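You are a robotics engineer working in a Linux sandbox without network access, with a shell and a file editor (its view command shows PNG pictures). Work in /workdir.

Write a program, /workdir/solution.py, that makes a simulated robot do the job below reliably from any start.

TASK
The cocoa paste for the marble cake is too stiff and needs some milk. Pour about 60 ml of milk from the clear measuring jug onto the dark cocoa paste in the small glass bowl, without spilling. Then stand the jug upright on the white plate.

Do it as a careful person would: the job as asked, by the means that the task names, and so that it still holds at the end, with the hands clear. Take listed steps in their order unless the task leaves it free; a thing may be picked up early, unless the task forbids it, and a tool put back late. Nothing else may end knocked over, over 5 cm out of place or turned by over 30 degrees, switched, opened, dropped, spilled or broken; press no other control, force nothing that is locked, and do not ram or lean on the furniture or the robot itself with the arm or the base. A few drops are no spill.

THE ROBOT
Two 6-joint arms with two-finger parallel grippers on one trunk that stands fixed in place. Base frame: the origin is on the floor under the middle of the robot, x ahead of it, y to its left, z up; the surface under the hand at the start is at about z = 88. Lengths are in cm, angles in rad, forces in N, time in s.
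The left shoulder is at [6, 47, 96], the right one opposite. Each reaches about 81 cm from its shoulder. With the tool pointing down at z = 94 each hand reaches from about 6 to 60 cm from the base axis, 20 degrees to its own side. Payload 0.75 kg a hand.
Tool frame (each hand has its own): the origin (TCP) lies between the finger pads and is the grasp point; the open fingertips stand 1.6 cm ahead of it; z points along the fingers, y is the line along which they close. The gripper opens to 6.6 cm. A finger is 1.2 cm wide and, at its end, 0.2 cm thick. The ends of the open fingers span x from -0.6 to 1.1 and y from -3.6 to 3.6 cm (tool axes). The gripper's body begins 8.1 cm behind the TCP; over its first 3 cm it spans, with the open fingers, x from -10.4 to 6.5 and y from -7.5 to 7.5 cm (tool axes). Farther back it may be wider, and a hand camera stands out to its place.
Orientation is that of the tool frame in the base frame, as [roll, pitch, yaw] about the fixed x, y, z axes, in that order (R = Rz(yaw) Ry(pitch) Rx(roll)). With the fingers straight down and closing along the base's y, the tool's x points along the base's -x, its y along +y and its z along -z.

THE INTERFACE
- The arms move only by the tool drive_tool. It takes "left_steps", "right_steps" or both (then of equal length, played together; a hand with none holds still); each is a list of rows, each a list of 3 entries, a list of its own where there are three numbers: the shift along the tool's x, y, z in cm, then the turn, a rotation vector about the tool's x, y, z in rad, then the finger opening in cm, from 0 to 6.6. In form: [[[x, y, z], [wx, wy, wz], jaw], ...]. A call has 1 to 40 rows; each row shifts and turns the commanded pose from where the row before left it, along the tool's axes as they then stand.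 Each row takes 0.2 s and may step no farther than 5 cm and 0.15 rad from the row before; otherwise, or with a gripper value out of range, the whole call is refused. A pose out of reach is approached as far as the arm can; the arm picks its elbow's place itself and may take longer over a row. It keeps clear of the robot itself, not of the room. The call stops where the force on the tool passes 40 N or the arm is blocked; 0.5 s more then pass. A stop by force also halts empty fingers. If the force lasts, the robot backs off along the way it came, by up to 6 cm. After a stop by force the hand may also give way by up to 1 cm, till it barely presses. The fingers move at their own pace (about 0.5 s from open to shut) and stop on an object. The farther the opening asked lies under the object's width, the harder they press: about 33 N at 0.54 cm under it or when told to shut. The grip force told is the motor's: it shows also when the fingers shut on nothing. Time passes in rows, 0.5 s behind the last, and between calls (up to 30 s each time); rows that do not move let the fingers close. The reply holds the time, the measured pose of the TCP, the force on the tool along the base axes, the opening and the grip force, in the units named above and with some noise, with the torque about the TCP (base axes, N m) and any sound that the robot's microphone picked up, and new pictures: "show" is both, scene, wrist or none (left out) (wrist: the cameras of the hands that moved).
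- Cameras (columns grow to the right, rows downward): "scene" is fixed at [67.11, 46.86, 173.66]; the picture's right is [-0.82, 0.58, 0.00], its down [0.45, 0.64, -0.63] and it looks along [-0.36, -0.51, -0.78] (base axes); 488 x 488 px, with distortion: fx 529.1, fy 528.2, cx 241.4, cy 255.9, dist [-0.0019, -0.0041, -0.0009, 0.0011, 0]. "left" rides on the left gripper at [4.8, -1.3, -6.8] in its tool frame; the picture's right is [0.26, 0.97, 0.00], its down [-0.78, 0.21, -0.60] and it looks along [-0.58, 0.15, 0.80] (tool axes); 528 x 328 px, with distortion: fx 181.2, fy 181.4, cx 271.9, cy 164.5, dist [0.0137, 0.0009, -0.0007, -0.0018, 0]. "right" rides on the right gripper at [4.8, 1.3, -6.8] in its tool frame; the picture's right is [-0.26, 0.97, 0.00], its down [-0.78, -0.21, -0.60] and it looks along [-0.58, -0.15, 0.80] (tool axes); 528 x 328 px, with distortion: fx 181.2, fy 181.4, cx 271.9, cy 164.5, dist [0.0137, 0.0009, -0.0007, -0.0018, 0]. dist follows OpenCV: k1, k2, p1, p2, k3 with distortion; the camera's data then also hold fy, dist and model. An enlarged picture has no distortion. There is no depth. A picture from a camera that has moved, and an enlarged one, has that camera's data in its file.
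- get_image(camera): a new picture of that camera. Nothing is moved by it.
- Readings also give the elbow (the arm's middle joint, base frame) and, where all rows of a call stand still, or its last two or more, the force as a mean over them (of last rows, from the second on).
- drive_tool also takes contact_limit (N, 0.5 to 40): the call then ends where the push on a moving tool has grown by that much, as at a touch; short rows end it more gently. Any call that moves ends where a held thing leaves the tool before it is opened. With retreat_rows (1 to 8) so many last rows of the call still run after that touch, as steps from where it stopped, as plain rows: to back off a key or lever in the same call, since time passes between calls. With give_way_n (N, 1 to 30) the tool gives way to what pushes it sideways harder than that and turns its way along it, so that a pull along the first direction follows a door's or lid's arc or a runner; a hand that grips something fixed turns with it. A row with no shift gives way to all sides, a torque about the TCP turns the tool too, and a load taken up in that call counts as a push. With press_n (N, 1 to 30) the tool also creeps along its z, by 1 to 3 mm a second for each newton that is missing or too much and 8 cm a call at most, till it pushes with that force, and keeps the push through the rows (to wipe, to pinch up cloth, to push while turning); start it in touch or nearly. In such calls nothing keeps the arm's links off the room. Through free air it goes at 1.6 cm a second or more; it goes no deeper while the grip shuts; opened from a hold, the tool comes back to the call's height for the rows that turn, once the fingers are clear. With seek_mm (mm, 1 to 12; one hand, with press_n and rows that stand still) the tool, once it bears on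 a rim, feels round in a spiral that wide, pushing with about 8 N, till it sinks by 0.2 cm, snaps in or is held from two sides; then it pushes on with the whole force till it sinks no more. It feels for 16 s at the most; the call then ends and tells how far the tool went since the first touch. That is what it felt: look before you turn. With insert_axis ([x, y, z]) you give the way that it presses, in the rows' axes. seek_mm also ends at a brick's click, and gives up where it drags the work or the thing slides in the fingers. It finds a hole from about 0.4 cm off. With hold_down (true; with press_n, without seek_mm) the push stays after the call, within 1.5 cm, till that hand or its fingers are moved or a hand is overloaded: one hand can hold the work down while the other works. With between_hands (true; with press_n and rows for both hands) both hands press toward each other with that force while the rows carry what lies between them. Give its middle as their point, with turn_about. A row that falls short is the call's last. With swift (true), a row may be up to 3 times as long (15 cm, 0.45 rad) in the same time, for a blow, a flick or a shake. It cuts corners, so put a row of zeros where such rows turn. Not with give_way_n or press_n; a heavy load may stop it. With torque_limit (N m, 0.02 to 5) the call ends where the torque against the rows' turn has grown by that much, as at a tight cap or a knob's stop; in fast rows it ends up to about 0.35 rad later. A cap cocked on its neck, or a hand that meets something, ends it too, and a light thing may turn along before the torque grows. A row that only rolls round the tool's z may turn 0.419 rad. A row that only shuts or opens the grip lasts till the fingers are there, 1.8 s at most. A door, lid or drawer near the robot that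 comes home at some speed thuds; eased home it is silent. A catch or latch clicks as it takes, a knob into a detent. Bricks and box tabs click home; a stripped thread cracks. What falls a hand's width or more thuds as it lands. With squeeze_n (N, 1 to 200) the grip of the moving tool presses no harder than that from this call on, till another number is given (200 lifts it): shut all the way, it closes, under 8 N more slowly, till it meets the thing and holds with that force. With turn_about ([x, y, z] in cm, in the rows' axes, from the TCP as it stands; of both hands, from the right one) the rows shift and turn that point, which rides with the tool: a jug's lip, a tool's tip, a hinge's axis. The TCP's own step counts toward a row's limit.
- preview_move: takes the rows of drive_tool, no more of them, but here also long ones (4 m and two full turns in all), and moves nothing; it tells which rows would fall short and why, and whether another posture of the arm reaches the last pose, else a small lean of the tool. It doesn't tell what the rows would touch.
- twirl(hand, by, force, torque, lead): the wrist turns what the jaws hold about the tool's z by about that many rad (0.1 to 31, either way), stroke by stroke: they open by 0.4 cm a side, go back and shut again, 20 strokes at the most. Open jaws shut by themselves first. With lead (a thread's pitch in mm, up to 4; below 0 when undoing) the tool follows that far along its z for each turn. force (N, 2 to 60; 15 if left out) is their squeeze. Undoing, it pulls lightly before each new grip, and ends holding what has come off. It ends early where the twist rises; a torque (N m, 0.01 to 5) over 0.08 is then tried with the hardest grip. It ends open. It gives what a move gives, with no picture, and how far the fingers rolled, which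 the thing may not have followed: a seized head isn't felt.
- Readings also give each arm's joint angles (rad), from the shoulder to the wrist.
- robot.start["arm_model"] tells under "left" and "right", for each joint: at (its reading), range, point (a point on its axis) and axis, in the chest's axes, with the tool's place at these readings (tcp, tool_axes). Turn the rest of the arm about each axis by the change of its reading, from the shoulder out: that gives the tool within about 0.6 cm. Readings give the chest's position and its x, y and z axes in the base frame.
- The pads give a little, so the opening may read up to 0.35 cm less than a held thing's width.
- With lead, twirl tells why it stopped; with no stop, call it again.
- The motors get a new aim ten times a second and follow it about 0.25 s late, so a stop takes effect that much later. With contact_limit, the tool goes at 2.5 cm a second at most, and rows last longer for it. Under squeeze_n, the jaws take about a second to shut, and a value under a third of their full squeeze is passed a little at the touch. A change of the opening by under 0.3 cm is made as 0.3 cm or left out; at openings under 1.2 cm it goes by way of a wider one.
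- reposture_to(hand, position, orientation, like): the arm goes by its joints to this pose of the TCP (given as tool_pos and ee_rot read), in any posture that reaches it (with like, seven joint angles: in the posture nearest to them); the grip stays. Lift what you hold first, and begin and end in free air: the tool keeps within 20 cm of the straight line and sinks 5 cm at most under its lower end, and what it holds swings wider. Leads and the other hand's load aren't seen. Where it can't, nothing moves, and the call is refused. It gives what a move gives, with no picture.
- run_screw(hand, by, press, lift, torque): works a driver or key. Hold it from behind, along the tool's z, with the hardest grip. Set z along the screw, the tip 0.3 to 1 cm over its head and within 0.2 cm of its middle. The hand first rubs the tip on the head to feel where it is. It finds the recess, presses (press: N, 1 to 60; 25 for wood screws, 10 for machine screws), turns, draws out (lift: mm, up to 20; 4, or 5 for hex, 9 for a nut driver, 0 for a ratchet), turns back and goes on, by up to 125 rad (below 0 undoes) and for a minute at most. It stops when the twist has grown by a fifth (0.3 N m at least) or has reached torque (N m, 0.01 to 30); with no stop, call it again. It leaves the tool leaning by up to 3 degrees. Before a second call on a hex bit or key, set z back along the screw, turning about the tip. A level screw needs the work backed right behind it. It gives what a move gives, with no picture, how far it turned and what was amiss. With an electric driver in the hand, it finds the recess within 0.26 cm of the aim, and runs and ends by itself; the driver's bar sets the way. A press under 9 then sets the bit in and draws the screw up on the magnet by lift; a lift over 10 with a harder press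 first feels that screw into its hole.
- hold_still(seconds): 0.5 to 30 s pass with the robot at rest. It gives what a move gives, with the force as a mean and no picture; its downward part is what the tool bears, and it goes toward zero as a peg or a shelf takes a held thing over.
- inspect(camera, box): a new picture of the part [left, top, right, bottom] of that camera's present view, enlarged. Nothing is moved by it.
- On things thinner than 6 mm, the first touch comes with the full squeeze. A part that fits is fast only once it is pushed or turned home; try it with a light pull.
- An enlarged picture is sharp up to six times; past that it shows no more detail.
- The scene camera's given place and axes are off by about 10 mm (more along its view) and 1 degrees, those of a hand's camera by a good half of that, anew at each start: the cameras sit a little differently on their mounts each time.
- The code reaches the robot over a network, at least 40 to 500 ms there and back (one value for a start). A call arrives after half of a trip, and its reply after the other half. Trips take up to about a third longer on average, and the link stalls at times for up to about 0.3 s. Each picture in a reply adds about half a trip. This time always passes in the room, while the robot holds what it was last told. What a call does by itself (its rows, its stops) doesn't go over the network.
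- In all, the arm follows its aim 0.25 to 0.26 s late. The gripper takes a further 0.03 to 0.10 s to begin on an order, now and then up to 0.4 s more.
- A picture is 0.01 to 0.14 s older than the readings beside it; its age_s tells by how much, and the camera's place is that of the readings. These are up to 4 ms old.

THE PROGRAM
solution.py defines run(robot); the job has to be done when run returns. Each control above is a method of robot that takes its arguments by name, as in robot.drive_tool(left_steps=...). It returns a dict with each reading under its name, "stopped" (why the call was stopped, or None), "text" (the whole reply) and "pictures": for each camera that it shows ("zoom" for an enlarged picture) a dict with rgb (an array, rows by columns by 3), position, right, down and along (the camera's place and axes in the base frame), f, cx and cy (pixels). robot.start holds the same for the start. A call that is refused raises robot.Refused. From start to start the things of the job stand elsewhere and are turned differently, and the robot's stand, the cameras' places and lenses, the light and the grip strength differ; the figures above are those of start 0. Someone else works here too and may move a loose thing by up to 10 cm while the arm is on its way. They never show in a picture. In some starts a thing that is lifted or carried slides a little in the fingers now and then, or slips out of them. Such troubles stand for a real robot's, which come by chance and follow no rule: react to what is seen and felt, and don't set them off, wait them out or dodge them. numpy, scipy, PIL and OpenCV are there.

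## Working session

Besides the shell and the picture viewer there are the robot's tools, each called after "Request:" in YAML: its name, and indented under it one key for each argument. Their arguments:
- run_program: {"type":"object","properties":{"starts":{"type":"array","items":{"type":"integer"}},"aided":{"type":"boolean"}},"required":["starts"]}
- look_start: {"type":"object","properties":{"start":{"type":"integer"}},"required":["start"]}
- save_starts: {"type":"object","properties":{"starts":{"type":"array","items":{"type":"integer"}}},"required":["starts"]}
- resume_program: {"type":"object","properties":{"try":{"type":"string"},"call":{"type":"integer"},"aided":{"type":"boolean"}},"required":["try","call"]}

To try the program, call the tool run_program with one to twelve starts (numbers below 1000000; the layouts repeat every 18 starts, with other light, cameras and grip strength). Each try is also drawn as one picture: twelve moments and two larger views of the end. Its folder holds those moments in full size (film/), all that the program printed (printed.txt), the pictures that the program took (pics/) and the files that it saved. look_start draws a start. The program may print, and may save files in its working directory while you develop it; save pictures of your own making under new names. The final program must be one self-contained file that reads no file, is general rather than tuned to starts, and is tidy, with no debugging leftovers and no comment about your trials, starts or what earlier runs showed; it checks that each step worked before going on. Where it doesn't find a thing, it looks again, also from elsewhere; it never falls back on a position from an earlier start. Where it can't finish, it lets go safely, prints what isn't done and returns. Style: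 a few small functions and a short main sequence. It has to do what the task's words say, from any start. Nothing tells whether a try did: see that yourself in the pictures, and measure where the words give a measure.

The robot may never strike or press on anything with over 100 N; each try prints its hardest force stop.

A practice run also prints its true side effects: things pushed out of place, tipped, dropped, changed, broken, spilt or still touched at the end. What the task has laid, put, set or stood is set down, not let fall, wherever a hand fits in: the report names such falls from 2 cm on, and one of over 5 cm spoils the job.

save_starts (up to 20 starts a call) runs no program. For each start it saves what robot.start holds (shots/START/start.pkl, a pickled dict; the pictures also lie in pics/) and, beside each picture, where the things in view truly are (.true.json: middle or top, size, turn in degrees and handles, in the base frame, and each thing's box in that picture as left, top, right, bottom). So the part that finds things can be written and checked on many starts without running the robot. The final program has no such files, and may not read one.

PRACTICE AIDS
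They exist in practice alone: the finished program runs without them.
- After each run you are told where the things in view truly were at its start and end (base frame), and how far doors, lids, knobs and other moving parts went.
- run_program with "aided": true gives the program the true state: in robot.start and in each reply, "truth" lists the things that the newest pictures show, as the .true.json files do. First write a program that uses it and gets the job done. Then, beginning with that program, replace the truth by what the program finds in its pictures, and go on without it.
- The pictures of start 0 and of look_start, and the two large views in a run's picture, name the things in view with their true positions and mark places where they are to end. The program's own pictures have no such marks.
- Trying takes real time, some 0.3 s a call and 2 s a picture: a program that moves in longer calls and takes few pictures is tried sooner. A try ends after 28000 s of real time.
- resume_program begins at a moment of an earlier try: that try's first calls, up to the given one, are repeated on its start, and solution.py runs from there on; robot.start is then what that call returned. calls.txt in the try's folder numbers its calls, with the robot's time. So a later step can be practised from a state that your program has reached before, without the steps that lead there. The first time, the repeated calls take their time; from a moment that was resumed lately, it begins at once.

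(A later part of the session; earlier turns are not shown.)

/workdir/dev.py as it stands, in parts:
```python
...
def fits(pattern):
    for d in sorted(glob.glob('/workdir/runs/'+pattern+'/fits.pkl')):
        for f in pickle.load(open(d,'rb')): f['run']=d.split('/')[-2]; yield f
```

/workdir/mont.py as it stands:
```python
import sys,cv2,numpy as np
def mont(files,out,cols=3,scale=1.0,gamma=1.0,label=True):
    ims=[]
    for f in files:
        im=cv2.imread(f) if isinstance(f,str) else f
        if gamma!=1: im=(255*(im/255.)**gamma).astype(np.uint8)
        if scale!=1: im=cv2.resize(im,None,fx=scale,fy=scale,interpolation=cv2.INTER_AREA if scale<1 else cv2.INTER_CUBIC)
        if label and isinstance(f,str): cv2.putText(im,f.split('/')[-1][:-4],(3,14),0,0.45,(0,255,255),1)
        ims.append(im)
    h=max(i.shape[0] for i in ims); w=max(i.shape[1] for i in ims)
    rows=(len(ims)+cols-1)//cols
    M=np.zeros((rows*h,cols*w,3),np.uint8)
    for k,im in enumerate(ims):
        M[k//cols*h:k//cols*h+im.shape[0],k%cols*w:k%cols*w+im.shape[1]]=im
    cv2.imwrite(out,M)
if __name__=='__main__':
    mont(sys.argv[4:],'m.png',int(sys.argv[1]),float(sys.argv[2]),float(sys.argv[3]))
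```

```bash
cd /workdir; for r in 108 114 116 120; do grep -h "aim_at\|fit_st" runs/015_start$r/dev.txt | cut -c1-175; echo; done; cat > ov.py <<'E'
# ov.py pattern who [cols scale] : montage of overlays
from dev import *
pat,who=sys.argv[1:3]; cols=int(sys.argv[3]) if len(sys.argv)>3 else 4; sc=float(sys.argv[4]) if len(sys.argv)>4 else .8
ims=[]
for f in fits(pat):
    if any(w in f['who'][-1] for w in who.split(',')) or str(f['n']) in who.split(','):
        im=cv2.imread('runs/%s/o%03d.jpg'%(f['run'],f['n'])); cv2.putText(im,'%s o%d'%(f['run'][9:],f['n']),(3,16),0,.6,(0,255,255),1,cv2.LINE_AA); ims.append(im)
a=int(sys.argv[5]) if len(sys.argv)>5 else 0
print(len(ims)); mont(ims[a:a+24],'m.png',cols,sc)
E
python3 ov.py '015_start1[012][8460]' aim_at 4 0.85
```

```text
  17.7   o002 fit_st [36.34 21.49 88.35] yaw 84.4 tilt 0.9 ml 120.8 g 0.82 w 0.76 moved 0.1 1deg TRUE [39.1, 23.6, 95.2] yaw 83.0 tilt 0 z [88.0, 102.5]
  30.6   o004 aim_at [40.56 22.43 88.94] yaw 87.6 tilt 4.4 ml 131.5 g 0.75 w 0.72 moved 3.4 5deg TRUE [39.1, 23.6, 95.2] yaw 83.0 tilt 0 z [88.0, 102.5]
  34.2   o005 aim_at [39.69 21.4  88.92] yaw 87.6 tilt 4.1 ml 125.6 g 0.63 w 0.77 moved 1.3 0deg TRUE [39.1, 23.6, 95.2] yaw 83.0 tilt 0 z [88.0, 102.5]
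  40.0   o006 aim_at [40.29 20.44 89.04] yaw 89.4 tilt 1.7 ml 90.5 g 0.53 w 0.20 moved 1.1 3deg TRUE [39.1, 23.6, 95.2] yaw 83.0 tilt 0 z [88.0, 102.5]
  55.2   o009 fit_st [36.33 21.51 87.97] yaw 84.8 tilt 0.7 ml 116.0 g 0.82 w 0.79 moved 0.2 1deg TRUE [39.1, 23.6, 95.2] yaw 83.0 tilt 0 z [88.0, 102.5]
  65.7   o010 aim_at [40.51 22.38 88.98] yaw 87.7 tilt 4.2 ml 135.4 g 0.76 w 0.74 moved 3.4 5deg TRUE [39.1, 23.6, 95.2] yaw 83.0 tilt 0 z [88.0, 102.5]
  69.3   o011 aim_at [39.67 21.35 88.95] yaw 86.4 tilt 4.3 ml 125.7 g 0.63 w 0.75 moved 1.2 1deg TRUE [39.1, 23.6, 95.2] yaw 83.0 tilt 0 z [88.0, 102.5]
  74.8   o012 aim_at [40.49 20.43 88.87] yaw 88.0 tilt 3.7 ml 114.8 g 0.47 w 0.02 moved 1.1 2deg TRUE [39.1, 23.6, 95.2] yaw 83.0 tilt 0 z [88.0, 102.5]

  19.0   o002 fit_st [36.97  9.87 89.04] yaw -75.9 tilt 1.6 ml 100.2 g 0.83 w 0.69 moved 1.1 1deg TRUE [37.2, 6.9, 95.2] yaw -75.0 tilt 0 z [88.0, 102.5]
  39.1   o004 aim_at [37.8   8.82 88.33] yaw -76.4 tilt 1.9 ml 125.3 g 0.77 w 0.68 moved 1.5 2deg TRUE [37.2, 6.9, 95.2] yaw -75.0 tilt 0 z [88.0, 102.5]
  42.9   o005 aim_at [37.7   8.7  88.49] yaw -76.2 tilt 2.9 ml 105.0 g 0.60 w 0.77 moved 0.3 1deg TRUE [37.2, 6.9, 95.2] yaw -75.0 tilt 0 z [88.0, 102.5]
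  49.9   o006 aim_at [36.82  9.06 88.47] yaw -74.7 tilt 2.0 ml 115.0 g 0.44 w 0.00 moved 0.6 2deg TRUE [37.2, 6.9, 95.2] yaw -75.0 tilt 0 z [88.0, 102.5]
  69.9   o009 fit_st [37.18  9.42 88.87] yaw -75.2 tilt 2.0 ml 89.8 g 0.84 w 0.71 moved 1.3 1deg TRUE [37.2, 6.9, 95.2] yaw -75.0 tilt 0 z [88.0, 102.5]
  88.0   o010 aim_at [37.67  8.78 88.26] yaw -75.1 tilt 1.5 ml 138.8 g 0.78 w 0.65 moved 1.0 1deg TRUE [37.2, 6.9, 95.2] yaw -75.0 tilt 0 z [88.0, 102.5]
  92.0   o011 aim_at [37.66  8.67 88.47] yaw -78.6 tilt 1.9 ml 106.9 g 0.58 w 0.80 moved 0.7 4deg TRUE [37.2, 6.9, 95.2] yaw -75.0 tilt 0 z [88.0, 102.5]
  98.8   o012 aim_at [37.04  9.12 88.33] yaw -76.9 tilt 3.4 ml 115.0 g 0.48 w 0.00 moved 0.7 2deg TRUE [37.2, 6.9, 95.2] yaw -75.0 tilt 0 z [88.0, 102.5]

  15.8   o002 fit_st [41.21 15.47 88.77] yaw 109.4 tilt 0.8 ml 123.7 g 0.82 w 0.71 moved 0.1 1deg TRUE [38.6, 16.0, 95.2] yaw 110.0 tilt 0 z [88.0, 102.5]
  28.7   o004 aim_at [39.81 12.83 89.24] yaw 110.7 tilt 4.9 ml 128.9 g 0.73 w 0.11 moved 2.9 5deg TRUE [38.6, 16.0, 95.2] yaw 110.0 tilt 0 z [88.0, 102.5]
  38.4   o007 fit_st [41.22 15.48 88.02] yaw 109.1 tilt 1.0 ml 124.0 g 0.81 w 0.72 moved 0.1 0deg TRUE [38.6, 16.0, 95.2] yaw 110.0 tilt 0 z [88.0, 102.5]
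  49.8   o008 aim_at [39.56 12.77 89.26] yaw 111.0 tilt 4.7 ml 113.6 g 0.73 w 0.03 moved 3.1 5deg TRUE [38.6, 16.0, 95.2] yaw 110.0 tilt 0 z [88.0, 102.5]

  17.5   o002 fit_st [47.64  9.74 87.87] yaw 89.5 tilt 0.9 ml 94.2 g 0.82 w 0.77 moved 0.2 1deg TRUE [48.3, 9.7, 95.2] yaw 89.0 tilt 0 z [88.0, 102.5]
  31.2   o004 aim_at [49.14  9.15 87.78] yaw 89.8 tilt 0.5 ml 107.6 g 0.74 w 0.59 moved 1.6 1deg TRUE [48.3, 9.7, 95.2] yaw 89.0 tilt 0 z [88.0, 102.5]
  34.3   o005 aim_at [49.25  9.   88.05] yaw 90.3 tilt 0.6 ml 103.2 g 0.61 w 0.69 moved 0.3 1deg TRUE [48.3, 9.7, 95.2] yaw 89.0 tilt 0 z [88.0, 102.5]
  40.6   o006 aim_at [48.74  8.58 87.25] yaw 90.1 tilt 0.6 ml 115.0 g 0.40 w 0.00 moved 0.9 1deg TRUE [48.3, 9.7, 95.2] yaw 89.0 tilt 0 z [88.0, 102.5]
  57.3   o009 fit_st [47.62  9.8  87.94] yaw 89.3 tilt 0.9 ml 94.5 g 0.81 w 0.78 moved 0.0 0deg TRUE [48.3, 9.7, 95.2] yaw 89.0 tilt 0 z [88.0, 102.5]
  69.8   o010 aim_at [49.11  9.12 87.78] yaw 89.4 tilt 0.4 ml 104.8 g 0.77 w 0.59 moved 1.7 0deg TRUE [48.3, 9.7, 95.2] yaw 89.0 tilt 0 z [88.0, 102.5]
  72.7   o011 aim_at [49.11  9.11 88.07] yaw 92.9 tilt 0.9 ml 102.6 g 0.59 w 0.76 moved 0.6 4deg TRUE [48.3, 9.7, 95.2] yaw 89.0 tilt 0 z [88.0, 102.5]
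  78.9   o012 aim_at [48.54  8.54 87.76] yaw 93.8 tilt 2.7 ml 115.0 g 0.44 w 0.00 moved 0.7 2deg TRUE [48.3, 9.7, 95.2] yaw 89.0 tilt 0 z [88.0, 102.5]

27
```

View /workdir/m.png

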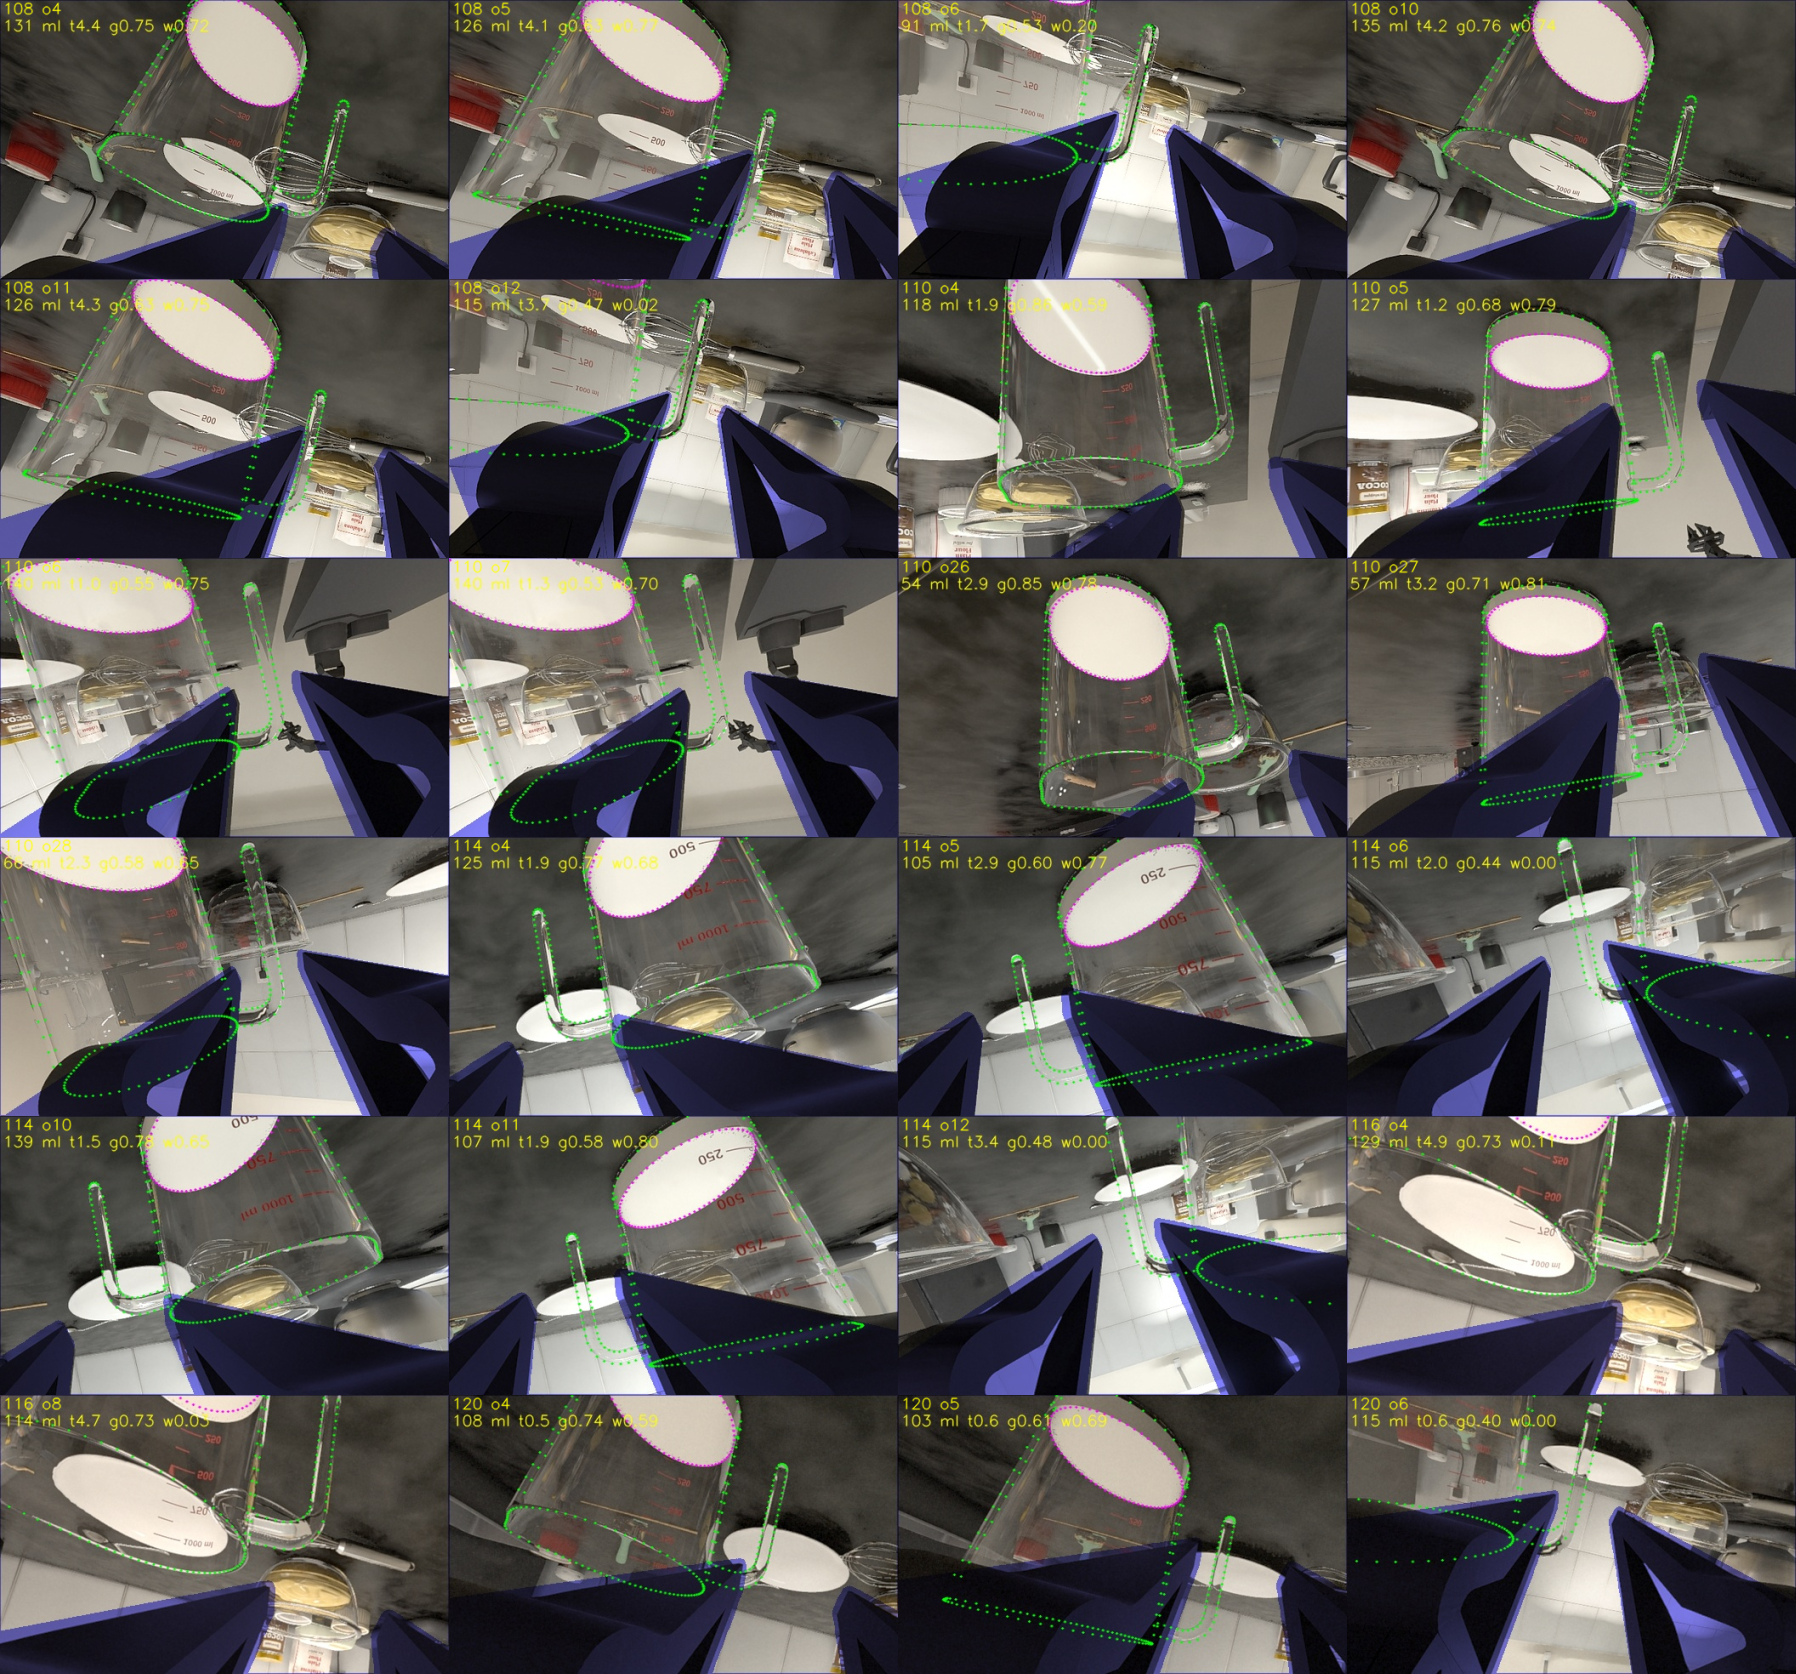

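```bash
cd /workdir; sed -n '7,$p' runs/015_start110/dev.txt | cut -c1-170 | sed 's/ z \[.*//'; echo; grep -v "aim_at\|settle\|o0.. bowl\|o0.. plate" runs/015_start111/dev.txt | cut -c1-170| sed 's/ z \[.*//'
```

```text
  16.1 pick_up Grip(hand='right', side=-1)
  30.5   o004 aim_at [37.29 -5.89 86.76] yaw -176.2 tilt 1.9 ml 118.0 g 0.86 w 0.59 moved 1.7 2deg TRUE [36.5, -5.5, 95.2] yaw -176.0 tilt 0
  33.5   o005 aim_at [37.18 -5.47 86.98] yaw -175.0 tilt 1.2 ml 127.0 g 0.68 w 0.79 moved 0.3 1deg TRUE [36.5, -5.5, 95.2] yaw -176.0 tilt 0
  38.7     settle 1 calls, off 0.27 [ 0.2  -0.1  -0.16] lead [-0.15  0.05 -0.53] 1.0deg F [-1.5, -1.6, 4.7] gap 3.59
  38.7   o006 aim_at [36.89 -4.95 87.27] yaw -175.5 tilt 1.0 ml 139.9 g 0.55 w 0.75 moved 0.7 1deg TRUE [36.5, -5.5, 95.2] yaw -176.0 tilt 0
  44.0     settle 4 calls, off 0.20 [-0.05 -0.05 -0.19] lead [-0.02 -0.06  0.73] 1.1deg F [8.9, 5.9, -7.0] gap 3.59
  44.0   o007 aim_at [36.97 -4.92 87.24] yaw -175.2 tilt 1.3 ml 139.8 g 0.53 w 0.70 moved 0.1 0deg TRUE [36.5, -5.5, 95.2] yaw -176.0 tilt 0
  48.2     settle 2 calls, off 0.09 [ 0.02 -0.02 -0.04] lead [ 0.17  0.31 -0.18] 0.3deg F [-8.5, -10.9, 2.6] gap 3.59
  50.2     jaw right 0.0 gap 0.81 [27.73 -5.44 96.6 ] TRUE [36.3, -5.5, 95.3] yaw -176.0 tilt 0
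  50.2 pour
  50.2 carry [ 50.09 -30.57 106.44] yaw 150.0 tilt 0.0
  58.2   o008 bowl [ 50.39 -30.54  87.43] 0.89 TRUE [51.4, -30.8, 92.5] yaw -74.0 tilt 0
  65.0   o009 watch [ 41.24 -26.72 104.46] yaw 153.3 tilt 45.0 ml 134.0 g 0.80 w 0.73 moved 1.9 6deg TRUE [45.4, -29.1, 111.3] yaw 153.0 tilt 45
  65.0   o010 bowl [ 50.36 -30.68  87.33] 0.85 TRUE [51.4, -30.8, 92.5] yaw -74.0 tilt 0
  69.8     settle 1 calls, off 0.24 [ 0.07 -0.22 -0.05] lead [0.16 0.49 0.39] 0.6deg F [-15.4, -2.0, -10.5] gap 0.65
  71.2   o011 watch [ 39.66 -24.44 104.47] yaw 151.0 tilt 57.6 ml 133.4 g 0.82 w 0.73 moved 0.2 1deg TRUE [45.2, -27.0, 110.3] yaw 151.0 tilt 57
  71.2   o012 bowl [ 50.36 -30.74  87.28] 0.80 TRUE [51.4, -30.8, 92.5] yaw -74.0 tilt 0
  76.1     settle 2 calls, off 0.12 [0.05 0.07 0.08] lead [ 0.09  0.15 -0.32] 0.6deg F [1.6, 1.6, 3.6] gap 0.65
  77.5   o013 watch [ 38.67 -23.71 103.87] yaw 150.1 tilt 63.2 ml 119.8 g 0.84 w 0.76 moved 0.2 0deg TRUE [44.6, -26.6, 109.1] yaw 150.0 tilt 63
  77.5 trickle 2.6179938779914944
  82.0   o014 watch [ 38.28 -23.42 103.41] yaw 149.3 tilt 64.8 ml 118.7 g 0.83 w 0.77 moved 0.4 1deg TRUE [44.3, -26.5, 108.3] yaw 150.0 tilt 65
  86.4   o015 watch [ 38.   -22.61 103.23] yaw 149.0 tilt 66.9 ml 113.3 g 0.84 w 0.76 moved 0.8 1deg TRUE [44.1, -26.2, 107.5] yaw 150.0 tilt 68
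  90.9   o016 watch [ 37.83 -21.44 103.53] yaw 144.9 tilt 68.3 ml 104.0 g 0.80 w 0.75 moved 1.6 2deg TRUE [43.8, -26.0, 106.8] yaw 150.0 tilt 70
  95.3   o017 watch [ 37.42 -21.29 103.26] yaw 144.0 tilt 70.1 ml 90.5 g 0.78 w 0.66 moved 0.2 1deg TRUE [43.4, -25.9, 106.2] yaw 150.0 tilt 72
  99.6   o018 watch [ 36.94 -21.17 103.42] yaw 144.7 tilt 71.6 ml 64.7 g 0.76 w 0.61 moved 0.1 2deg TRUE [43.0, -25.6, 106.2] yaw 151.0 tilt 75
 103.9   o019 watch [ 36.61 -21.11 103.5 ] yaw 144.5 tilt 73.0 ml 47.6 g 0.75 w 0.64 moved 0.1 1deg TRUE [42.7, -25.5, 106.1] yaw 151.0 tilt 77
 108.5   o020 watch [ 38.14 -21.52 103.48] yaw 142.2 tilt 69.0 ml 45.8 g 0.77 w 0.75 moved 0.3 4deg TRUE [44.1, -26.3, 106.5] yaw 148.0 tilt 70
 116.1 stand_on_plate
 116.1 carry [63.28  1.24 94.6 ] yaw 150.0 tilt 0.0
 116.1 let_go
 116.1 carry [ 33.17 -34.25  93.  ] yaw 70.0 tilt 0.0
 129.9 put_down [ 33.17 -34.25  88.  ] yaw 70.0 tilt 0.0
 129.9   o021 watch [ 30.04 -33.05  92.32] yaw 57.9 tilt 5.6 ml 55.2 g 0.61 w 0.42 moved 2.6 15deg TRUE [32.0, -32.8, 99.9] yaw 71.0 tilt 5
 134.9     settle 2 calls, off 0.21 [ 0.08 -0.11 -0.17] lead [0.08 0.02 0.72] 0.7deg F [1.4, 4.8, -9.3] gap 0.55
 134.9   o022 watch [ 33.09 -34.66  91.58] yaw 71.6 tilt 0.2 ml 57.4 g 0.64 w 0.51 moved 0.5 1deg TRUE [34.4, -33.3, 99.6] yaw 83.0 tilt 1
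 138.4     settle 2 calls, off 0.17 [-0.03 -0.04 -0.17] lead [0.36 0.39 0.08] 0.7deg F [-4.7, -12.6, -1.9] gap 0.55
 141.1     settle 2 calls, off 0.15 [0.09 0.05 0.1 ] lead [ 0.03 -0.01 -0.63] 1.8deg F [1.2, 3.0, 4.3] gap 0.55
 141.1 withdraw
 142.9     jaw right 3.6 gap 3.64 [ 37.29 -24.78  98.48] TRUE [34.6, -32.9, 95.3] yaw 81.0 tilt 0
 157.7 look_round
 157.7   o023 bowl [ 50.4  -30.55  87.4 ] 0.87 TRUE [51.4, -30.8, 92.5] yaw -74.0 tilt 0
 157.7   o024 plate [63.28  1.24 87.76] 0.74 TRUE [64.0, 1.0, 89.0] yaw -90.0 tilt 0
 157.7   o025 fit_st [ 33.32 -33.94  87.51] yaw 80.5 tilt 0.2 ml 56.3 g 0.90 w 0.64 moved 0.2 1deg TRUE [34.6, -32.9, 95.2] yaw 81.0 tilt 0
 157.7 pick_up Grip(hand='right', side=-1)
 170.2   o026 aim_at [ 35.78 -34.7   88.85] yaw 79.9 tilt 2.9 ml 54.0 g 0.85 w 0.78 moved 2.3 3deg TRUE [34.6, -32.9, 95.2] yaw 81.0 tilt 0
 173.7   o027 aim_at [ 35.6 -34.5  88.9] yaw 79.2 tilt 3.2 ml 57.3 g 0.71 w 0.81 moved 0.2 1deg TRUE [34.6, -32.9, 95.2] yaw 81.0 tilt 0
 178.1     settle 1 calls, off 0.16 [ 0.06  0.14 -0.04] lead [ 0.14 -0.08 -0.55] 0.9deg F [-0.2, 2.0, 6.1] gap 3.64
 178.1   o028 aim_at [ 35.54 -34.07  88.72] yaw 80.1 tilt 2.3 ml 66.3 g 0.58 w 0.65 moved 0.4 1deg TRUE [34.6, -32.9, 95.2] yaw 81.0 tilt 0
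 181.0     settle 1 calls, off 0.18 [-0.08 -0.14  0.07] lead [ 0.22  0.06 -0.62] 0.6deg F [-3.9, -1.5, 4.7] gap 3.64
 182.9     jaw right 0.0 gap 0.83 [ 36.8  -24.86  97.98] TRUE [34.7, -33.1, 95.3] yaw 80.0 tilt 0
 182.9 stand_on_plate
 182.9 carry [65.2   0.95 94.6 ] yaw -180.0 tilt 0.0
 182.9 let_go
 182.9 carry [ 33.17 -34.25  93.  ] yaw 70.0 tilt 0.0
 190.5 put_down [ 33.17 -34.25  88.  ] yaw 70.0 tilt 0.0
 190.5   o029 watch [ 33.09 -34.3   91.07] yaw 70.3 tilt 5.5 ml 62.1 g 0.73 w 0.46 moved 1.8 4deg TRUE [32.9, -33.1, 99.3] yaw 71.0 tilt 5
 194.3     settle 2 calls, off 0.12 [ 0.04  0.05 -0.1 ] lead [0.2  0.44 0.07] 1.1deg F [-4.3, -13.4, -3.8] gap 0.83
 194.3   o030 watch [ 33.37 -33.89  92.08] yaw 70.4 tilt 0.4 ml 57.0 g 0.70 w 0.48 moved 0.4 1deg TRUE [33.1, -32.3, 100.0] yaw 71.0 tilt 1
 197.8     settle 2 calls, off 0.12 [0.04 0.12 0.01] lead [ 0.13  0.07 -0.44] 1.5deg F [-0.2, 2.5, 4.4] gap 0.83
 199.4     settle 1 calls, off 0.12 [-0.    0.03 -0.12] lead [ 0.13  0.04 -0.33] 1.4deg F [-0.2, 1.8, 4.1] gap 0.83
 199.4 withdraw
 201.3     jaw right 3.6 gap 3.64 [ 36.39 -24.91  98.36] TRUE [32.8, -32.7, 95.2] yaw 70.0 tilt 0
 216.3 let_go
 216.3 end; calls 111 real 728 s

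   0.0 survey
   1.9     jaw left 3.6 gap 3.61 [ 30.09  47.03 117.2 ] TRUE [36.0, -6.7, 95.2] yaw -3.0 tilt 0
   9.2     jaw right 3.6 gap 3.61 [ 29.79 -19.23 117.65] TRUE [36.0, -6.7, 95.2] yaw -3.0 tilt 0
  16.4   o002 fit_st [34.21 -4.52 88.48] yaw -2.4 tilt 1.5 ml 113.9 g 0.83 w 0.54 moved 0.1 0deg TRUE [36.0, -6.7, 95.2] yaw -3.0 tilt 0
  16.4 pick_up Grip(hand='left', side=-1)
  51.0 let_go
  51.0 withdraw
  53.3     jaw left 3.6 gap 3.61 [43.55 -2.47 98.75] TRUE [36.0, -6.7, 95.2] yaw -3.0 tilt 0
  69.1 look_round
  69.1   o010 fit_st [34.4  -4.53 88.1 ] yaw -2.6 tilt 1.6 ml 122.4 g 0.83 w 0.53 moved 0.2 0deg TRUE [36.0, -6.7, 95.2] yaw -3.0 tilt 0
  69.1 pick_up Grip(hand='left', side=-1)
 101.6     jaw left 0.0 gap 0.95 [43.3  -6.43 96.83] TRUE [35.8, -6.7, 95.3] yaw -3.0 tilt 0
 101.6 carry [33.96 -4.34 93.  ] yaw 100.0 tilt 0.0
 119.2 put_down [33.96 -4.34 88.  ] yaw 100.0 tilt 0.0
 119.2   o014 watch [32.05 -3.5  91.58] yaw 95.8 tilt 5.9 ml 112.1 g 0.86 w 0.77 moved 0.5 6deg TRUE [33.2, -2.9, 98.6] yaw 95.0 tilt 5
 123.3   o015 watch [34.01 -3.92 91.6 ] yaw 100.4 tilt 0.9 ml 111.4 g 0.86 w 0.79 moved 0.2 1deg TRUE [34.5, -2.9, 98.6] yaw 100.0 tilt 1
 134.7 withdraw
 136.6     jaw left 3.6 gap 3.56 [32.85  4.76 97.7 ] TRUE [34.7, -3.6, 95.2] yaw 100.0 tilt 0
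 155.0 look_round
 155.0   o018 fit_st [33.95 -4.44 87.94] yaw 101.0 tilt 1.0 ml 113.3 g 0.81 w 0.74 moved 0.4 1deg TRUE [34.7, -3.6, 95.2] yaw 100.0 tilt 0
 155.0 pick_up Grip(hand='right', side=-1)
 190.9     jaw right 0.0 gap 0.84 [33.45  4.06 96.52] TRUE [34.7, -3.6, 95.3] yaw 99.0 tilt 0
 190.9 pour
 190.9 carry [ 50.51 -28.91 106.44] yaw 140.0 tilt 0.0
 210.4   o023 watch [ 44.82 -23.68 103.7 ] yaw 148.5 tilt 40.9 ml 133.6 g 0.81 w 0.68 moved 1.1 7deg TRUE [46.9, -25.4, 110.5] yaw 145.0 tilt 40
 217.5   o025 watch [ 41.06 -21.31 104.34] yaw 136.9 tilt 57.9 ml 133.8 g 0.82 w 0.73 moved 0.2 2deg TRUE [44.7, -24.2, 110.1] yaw 134.0 tilt 57
 223.9   o027 watch [ 40.13 -20.41 103.66] yaw 140.4 tilt 63.0 ml 122.9 g 0.81 w 0.72 moved 0.1 0deg TRUE [44.1, -23.6, 109.0] yaw 137.0 tilt 62
 223.9 trickle 2.443460952792061
 228.4   o028 watch [ 39.87 -20.16 103.3 ] yaw 140.0 tilt 65.1 ml 122.4 g 0.81 w 0.71 moved 0.1 0deg TRUE [44.0, -23.5, 108.4] yaw 137.0 tilt 64
 232.9   o029 watch [ 39.74 -19.85 103.04] yaw 139.7 tilt 66.5 ml 123.5 g 0.81 w 0.69 moved 0.4 1deg TRUE [43.8, -23.2, 107.7] yaw 137.0 tilt 67
 237.4   o030 watch [ 39.27 -19.52 102.59] yaw 139.4 tilt 69.2 ml 123.5 g 0.82 w 0.71 moved 0.0 0deg TRUE [43.5, -22.9, 106.9] yaw 136.0 tilt 69
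 241.9   o031 watch [ 38.97 -19.23 102.66] yaw 139.0 tilt 71.5 ml 109.4 g 0.82 w 0.68 moved 0.1 0deg TRUE [43.3, -22.8, 106.7] yaw 136.0 tilt 71
 246.1   o032 watch [ 38.61 -18.87 102.91] yaw 139.4 tilt 74.1 ml 90.6 g 0.79 w 0.69 moved 0.1 1deg TRUE [43.1, -22.6, 106.8] yaw 136.0 tilt 73
 249.8   o033 watch [ 38.54 -18.86 102.72] yaw 139.3 tilt 74.2 ml 81.4 g 0.79 w 0.71 moved 0.1 0deg TRUE [43.0, -22.6, 106.7] yaw 136.0 tilt 73
 253.4   o034 watch [ 38.53 -18.82 102.88] yaw 138.5 tilt 74.8 ml 73.2 g 0.79 w 0.69 moved 0.2 0deg TRUE [43.0, -22.5, 106.6] yaw 135.0 tilt 74
 256.8   o035 watch [ 38.54 -18.88 102.98] yaw 137.6 tilt 74.5 ml 71.0 g 0.79 w 0.69 moved 0.2 1deg TRUE [42.9, -22.5, 106.6] yaw 135.0 tilt 74
 260.2   o036 watch [ 38.38 -18.81 102.9 ] yaw 136.4 tilt 75.4 ml 67.7 g 0.79 w 0.69 moved 0.1 1deg TRUE [42.8, -22.5, 106.5] yaw 134.0 tilt 74
 263.8   o037 watch [ 38.32 -18.66 102.99] yaw 137.9 tilt 75.7 ml 63.6 g 0.79 w 0.70 moved 0.1 0deg TRUE [42.8, -22.4, 106.6] yaw 135.0 tilt 75
 268.4   o038 watch [ 39.45 -19.81 101.62] yaw 136.8 tilt 68.7 ml 63.2 g 0.80 w 0.70 moved 0.2 1deg TRUE [43.8, -23.2, 106.2] yaw 134.0 tilt 68
 275.6 carry [37.96 -4.34 93.  ] yaw -180.0 tilt 0.0
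 284.5 put_down [37.96 -4.34 88.  ] yaw -180.0 tilt 0.0
 284.5   o039 watch [38.   -3.16 93.73] yaw -171.2 tilt 1.7 ml 56.2 g 0.81 w 0.77 moved 1.2 5deg TRUE [35.9, -3.1, 100.6] yaw -173.0 tilt 1
 287.7   o040 watch [38.16 -4.13 91.85] yaw -179.9 tilt 0.2 ml 54.8 g 0.77 w 0.73 moved 0.2 0deg TRUE [36.1, -3.7, 98.8] yaw 178.0 tilt 1
 293.2 withdraw
 295.1     jaw right 3.6 gap 3.64 [28.25 -3.89 96.39] TRUE [36.2, -3.8, 95.2] yaw 178.0 tilt 0
 313.3 look_round
 313.3   o043 fit_st [38.35 -4.15 88.51] yaw 179.3 tilt 1.7 ml 53.6 g 0.77 w 0.70 moved 0.3 1deg TRUE [36.2, -3.8, 95.2] yaw 178.0 tilt 0
 313.3 pick_up Grip(hand='left', side=1)
 343.3     jaw left 0.0 gap 0.78 [27.31 -4.29 97.27] TRUE [36.0, -3.8, 95.2] yaw 178.0 tilt 0
 343.3 stand_on_plate
 343.3 carry [63.13  0.66 94.6 ] yaw -150.0 tilt 0.0
 343.3 let_go
 343.3 carry [ 33.96 -11.91  93.  ] yaw 160.0 tilt 0.0
 350.7 put_down [ 33.96 -11.91  88.  ] yaw 160.0 tilt 0.0
 350.7   o047 watch [ 33.94 -11.81  93.16] yaw 162.9 tilt 0.9 ml 53.6 g 0.80 w 0.69 moved 0.8 4deg TRUE [33.5, -10.5, 100.3] yaw 162.0 tilt 2
 354.2   o048 watch [ 34.   -11.9   91.81] yaw 159.3 tilt 0.5 ml 52.5 g 0.83 w 0.71 moved 0.1 1deg TRUE [33.5, -10.6, 98.9] yaw 159.0 tilt 1
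 363.5 withdraw
 366.1     jaw left 3.6 gap 3.58 [24.83 -8.19 96.68] TRUE [33.9, -10.9, 95.2] yaw 160.0 tilt 0
 383.9 let_go
 383.9 end; calls 202 real 1167 s
```

```bash
cd /workdir; python3 ov.py '015_start11[01]' 11,13,15,16,18,19,21,30,36 4 0.92 0
```

```text
17
```

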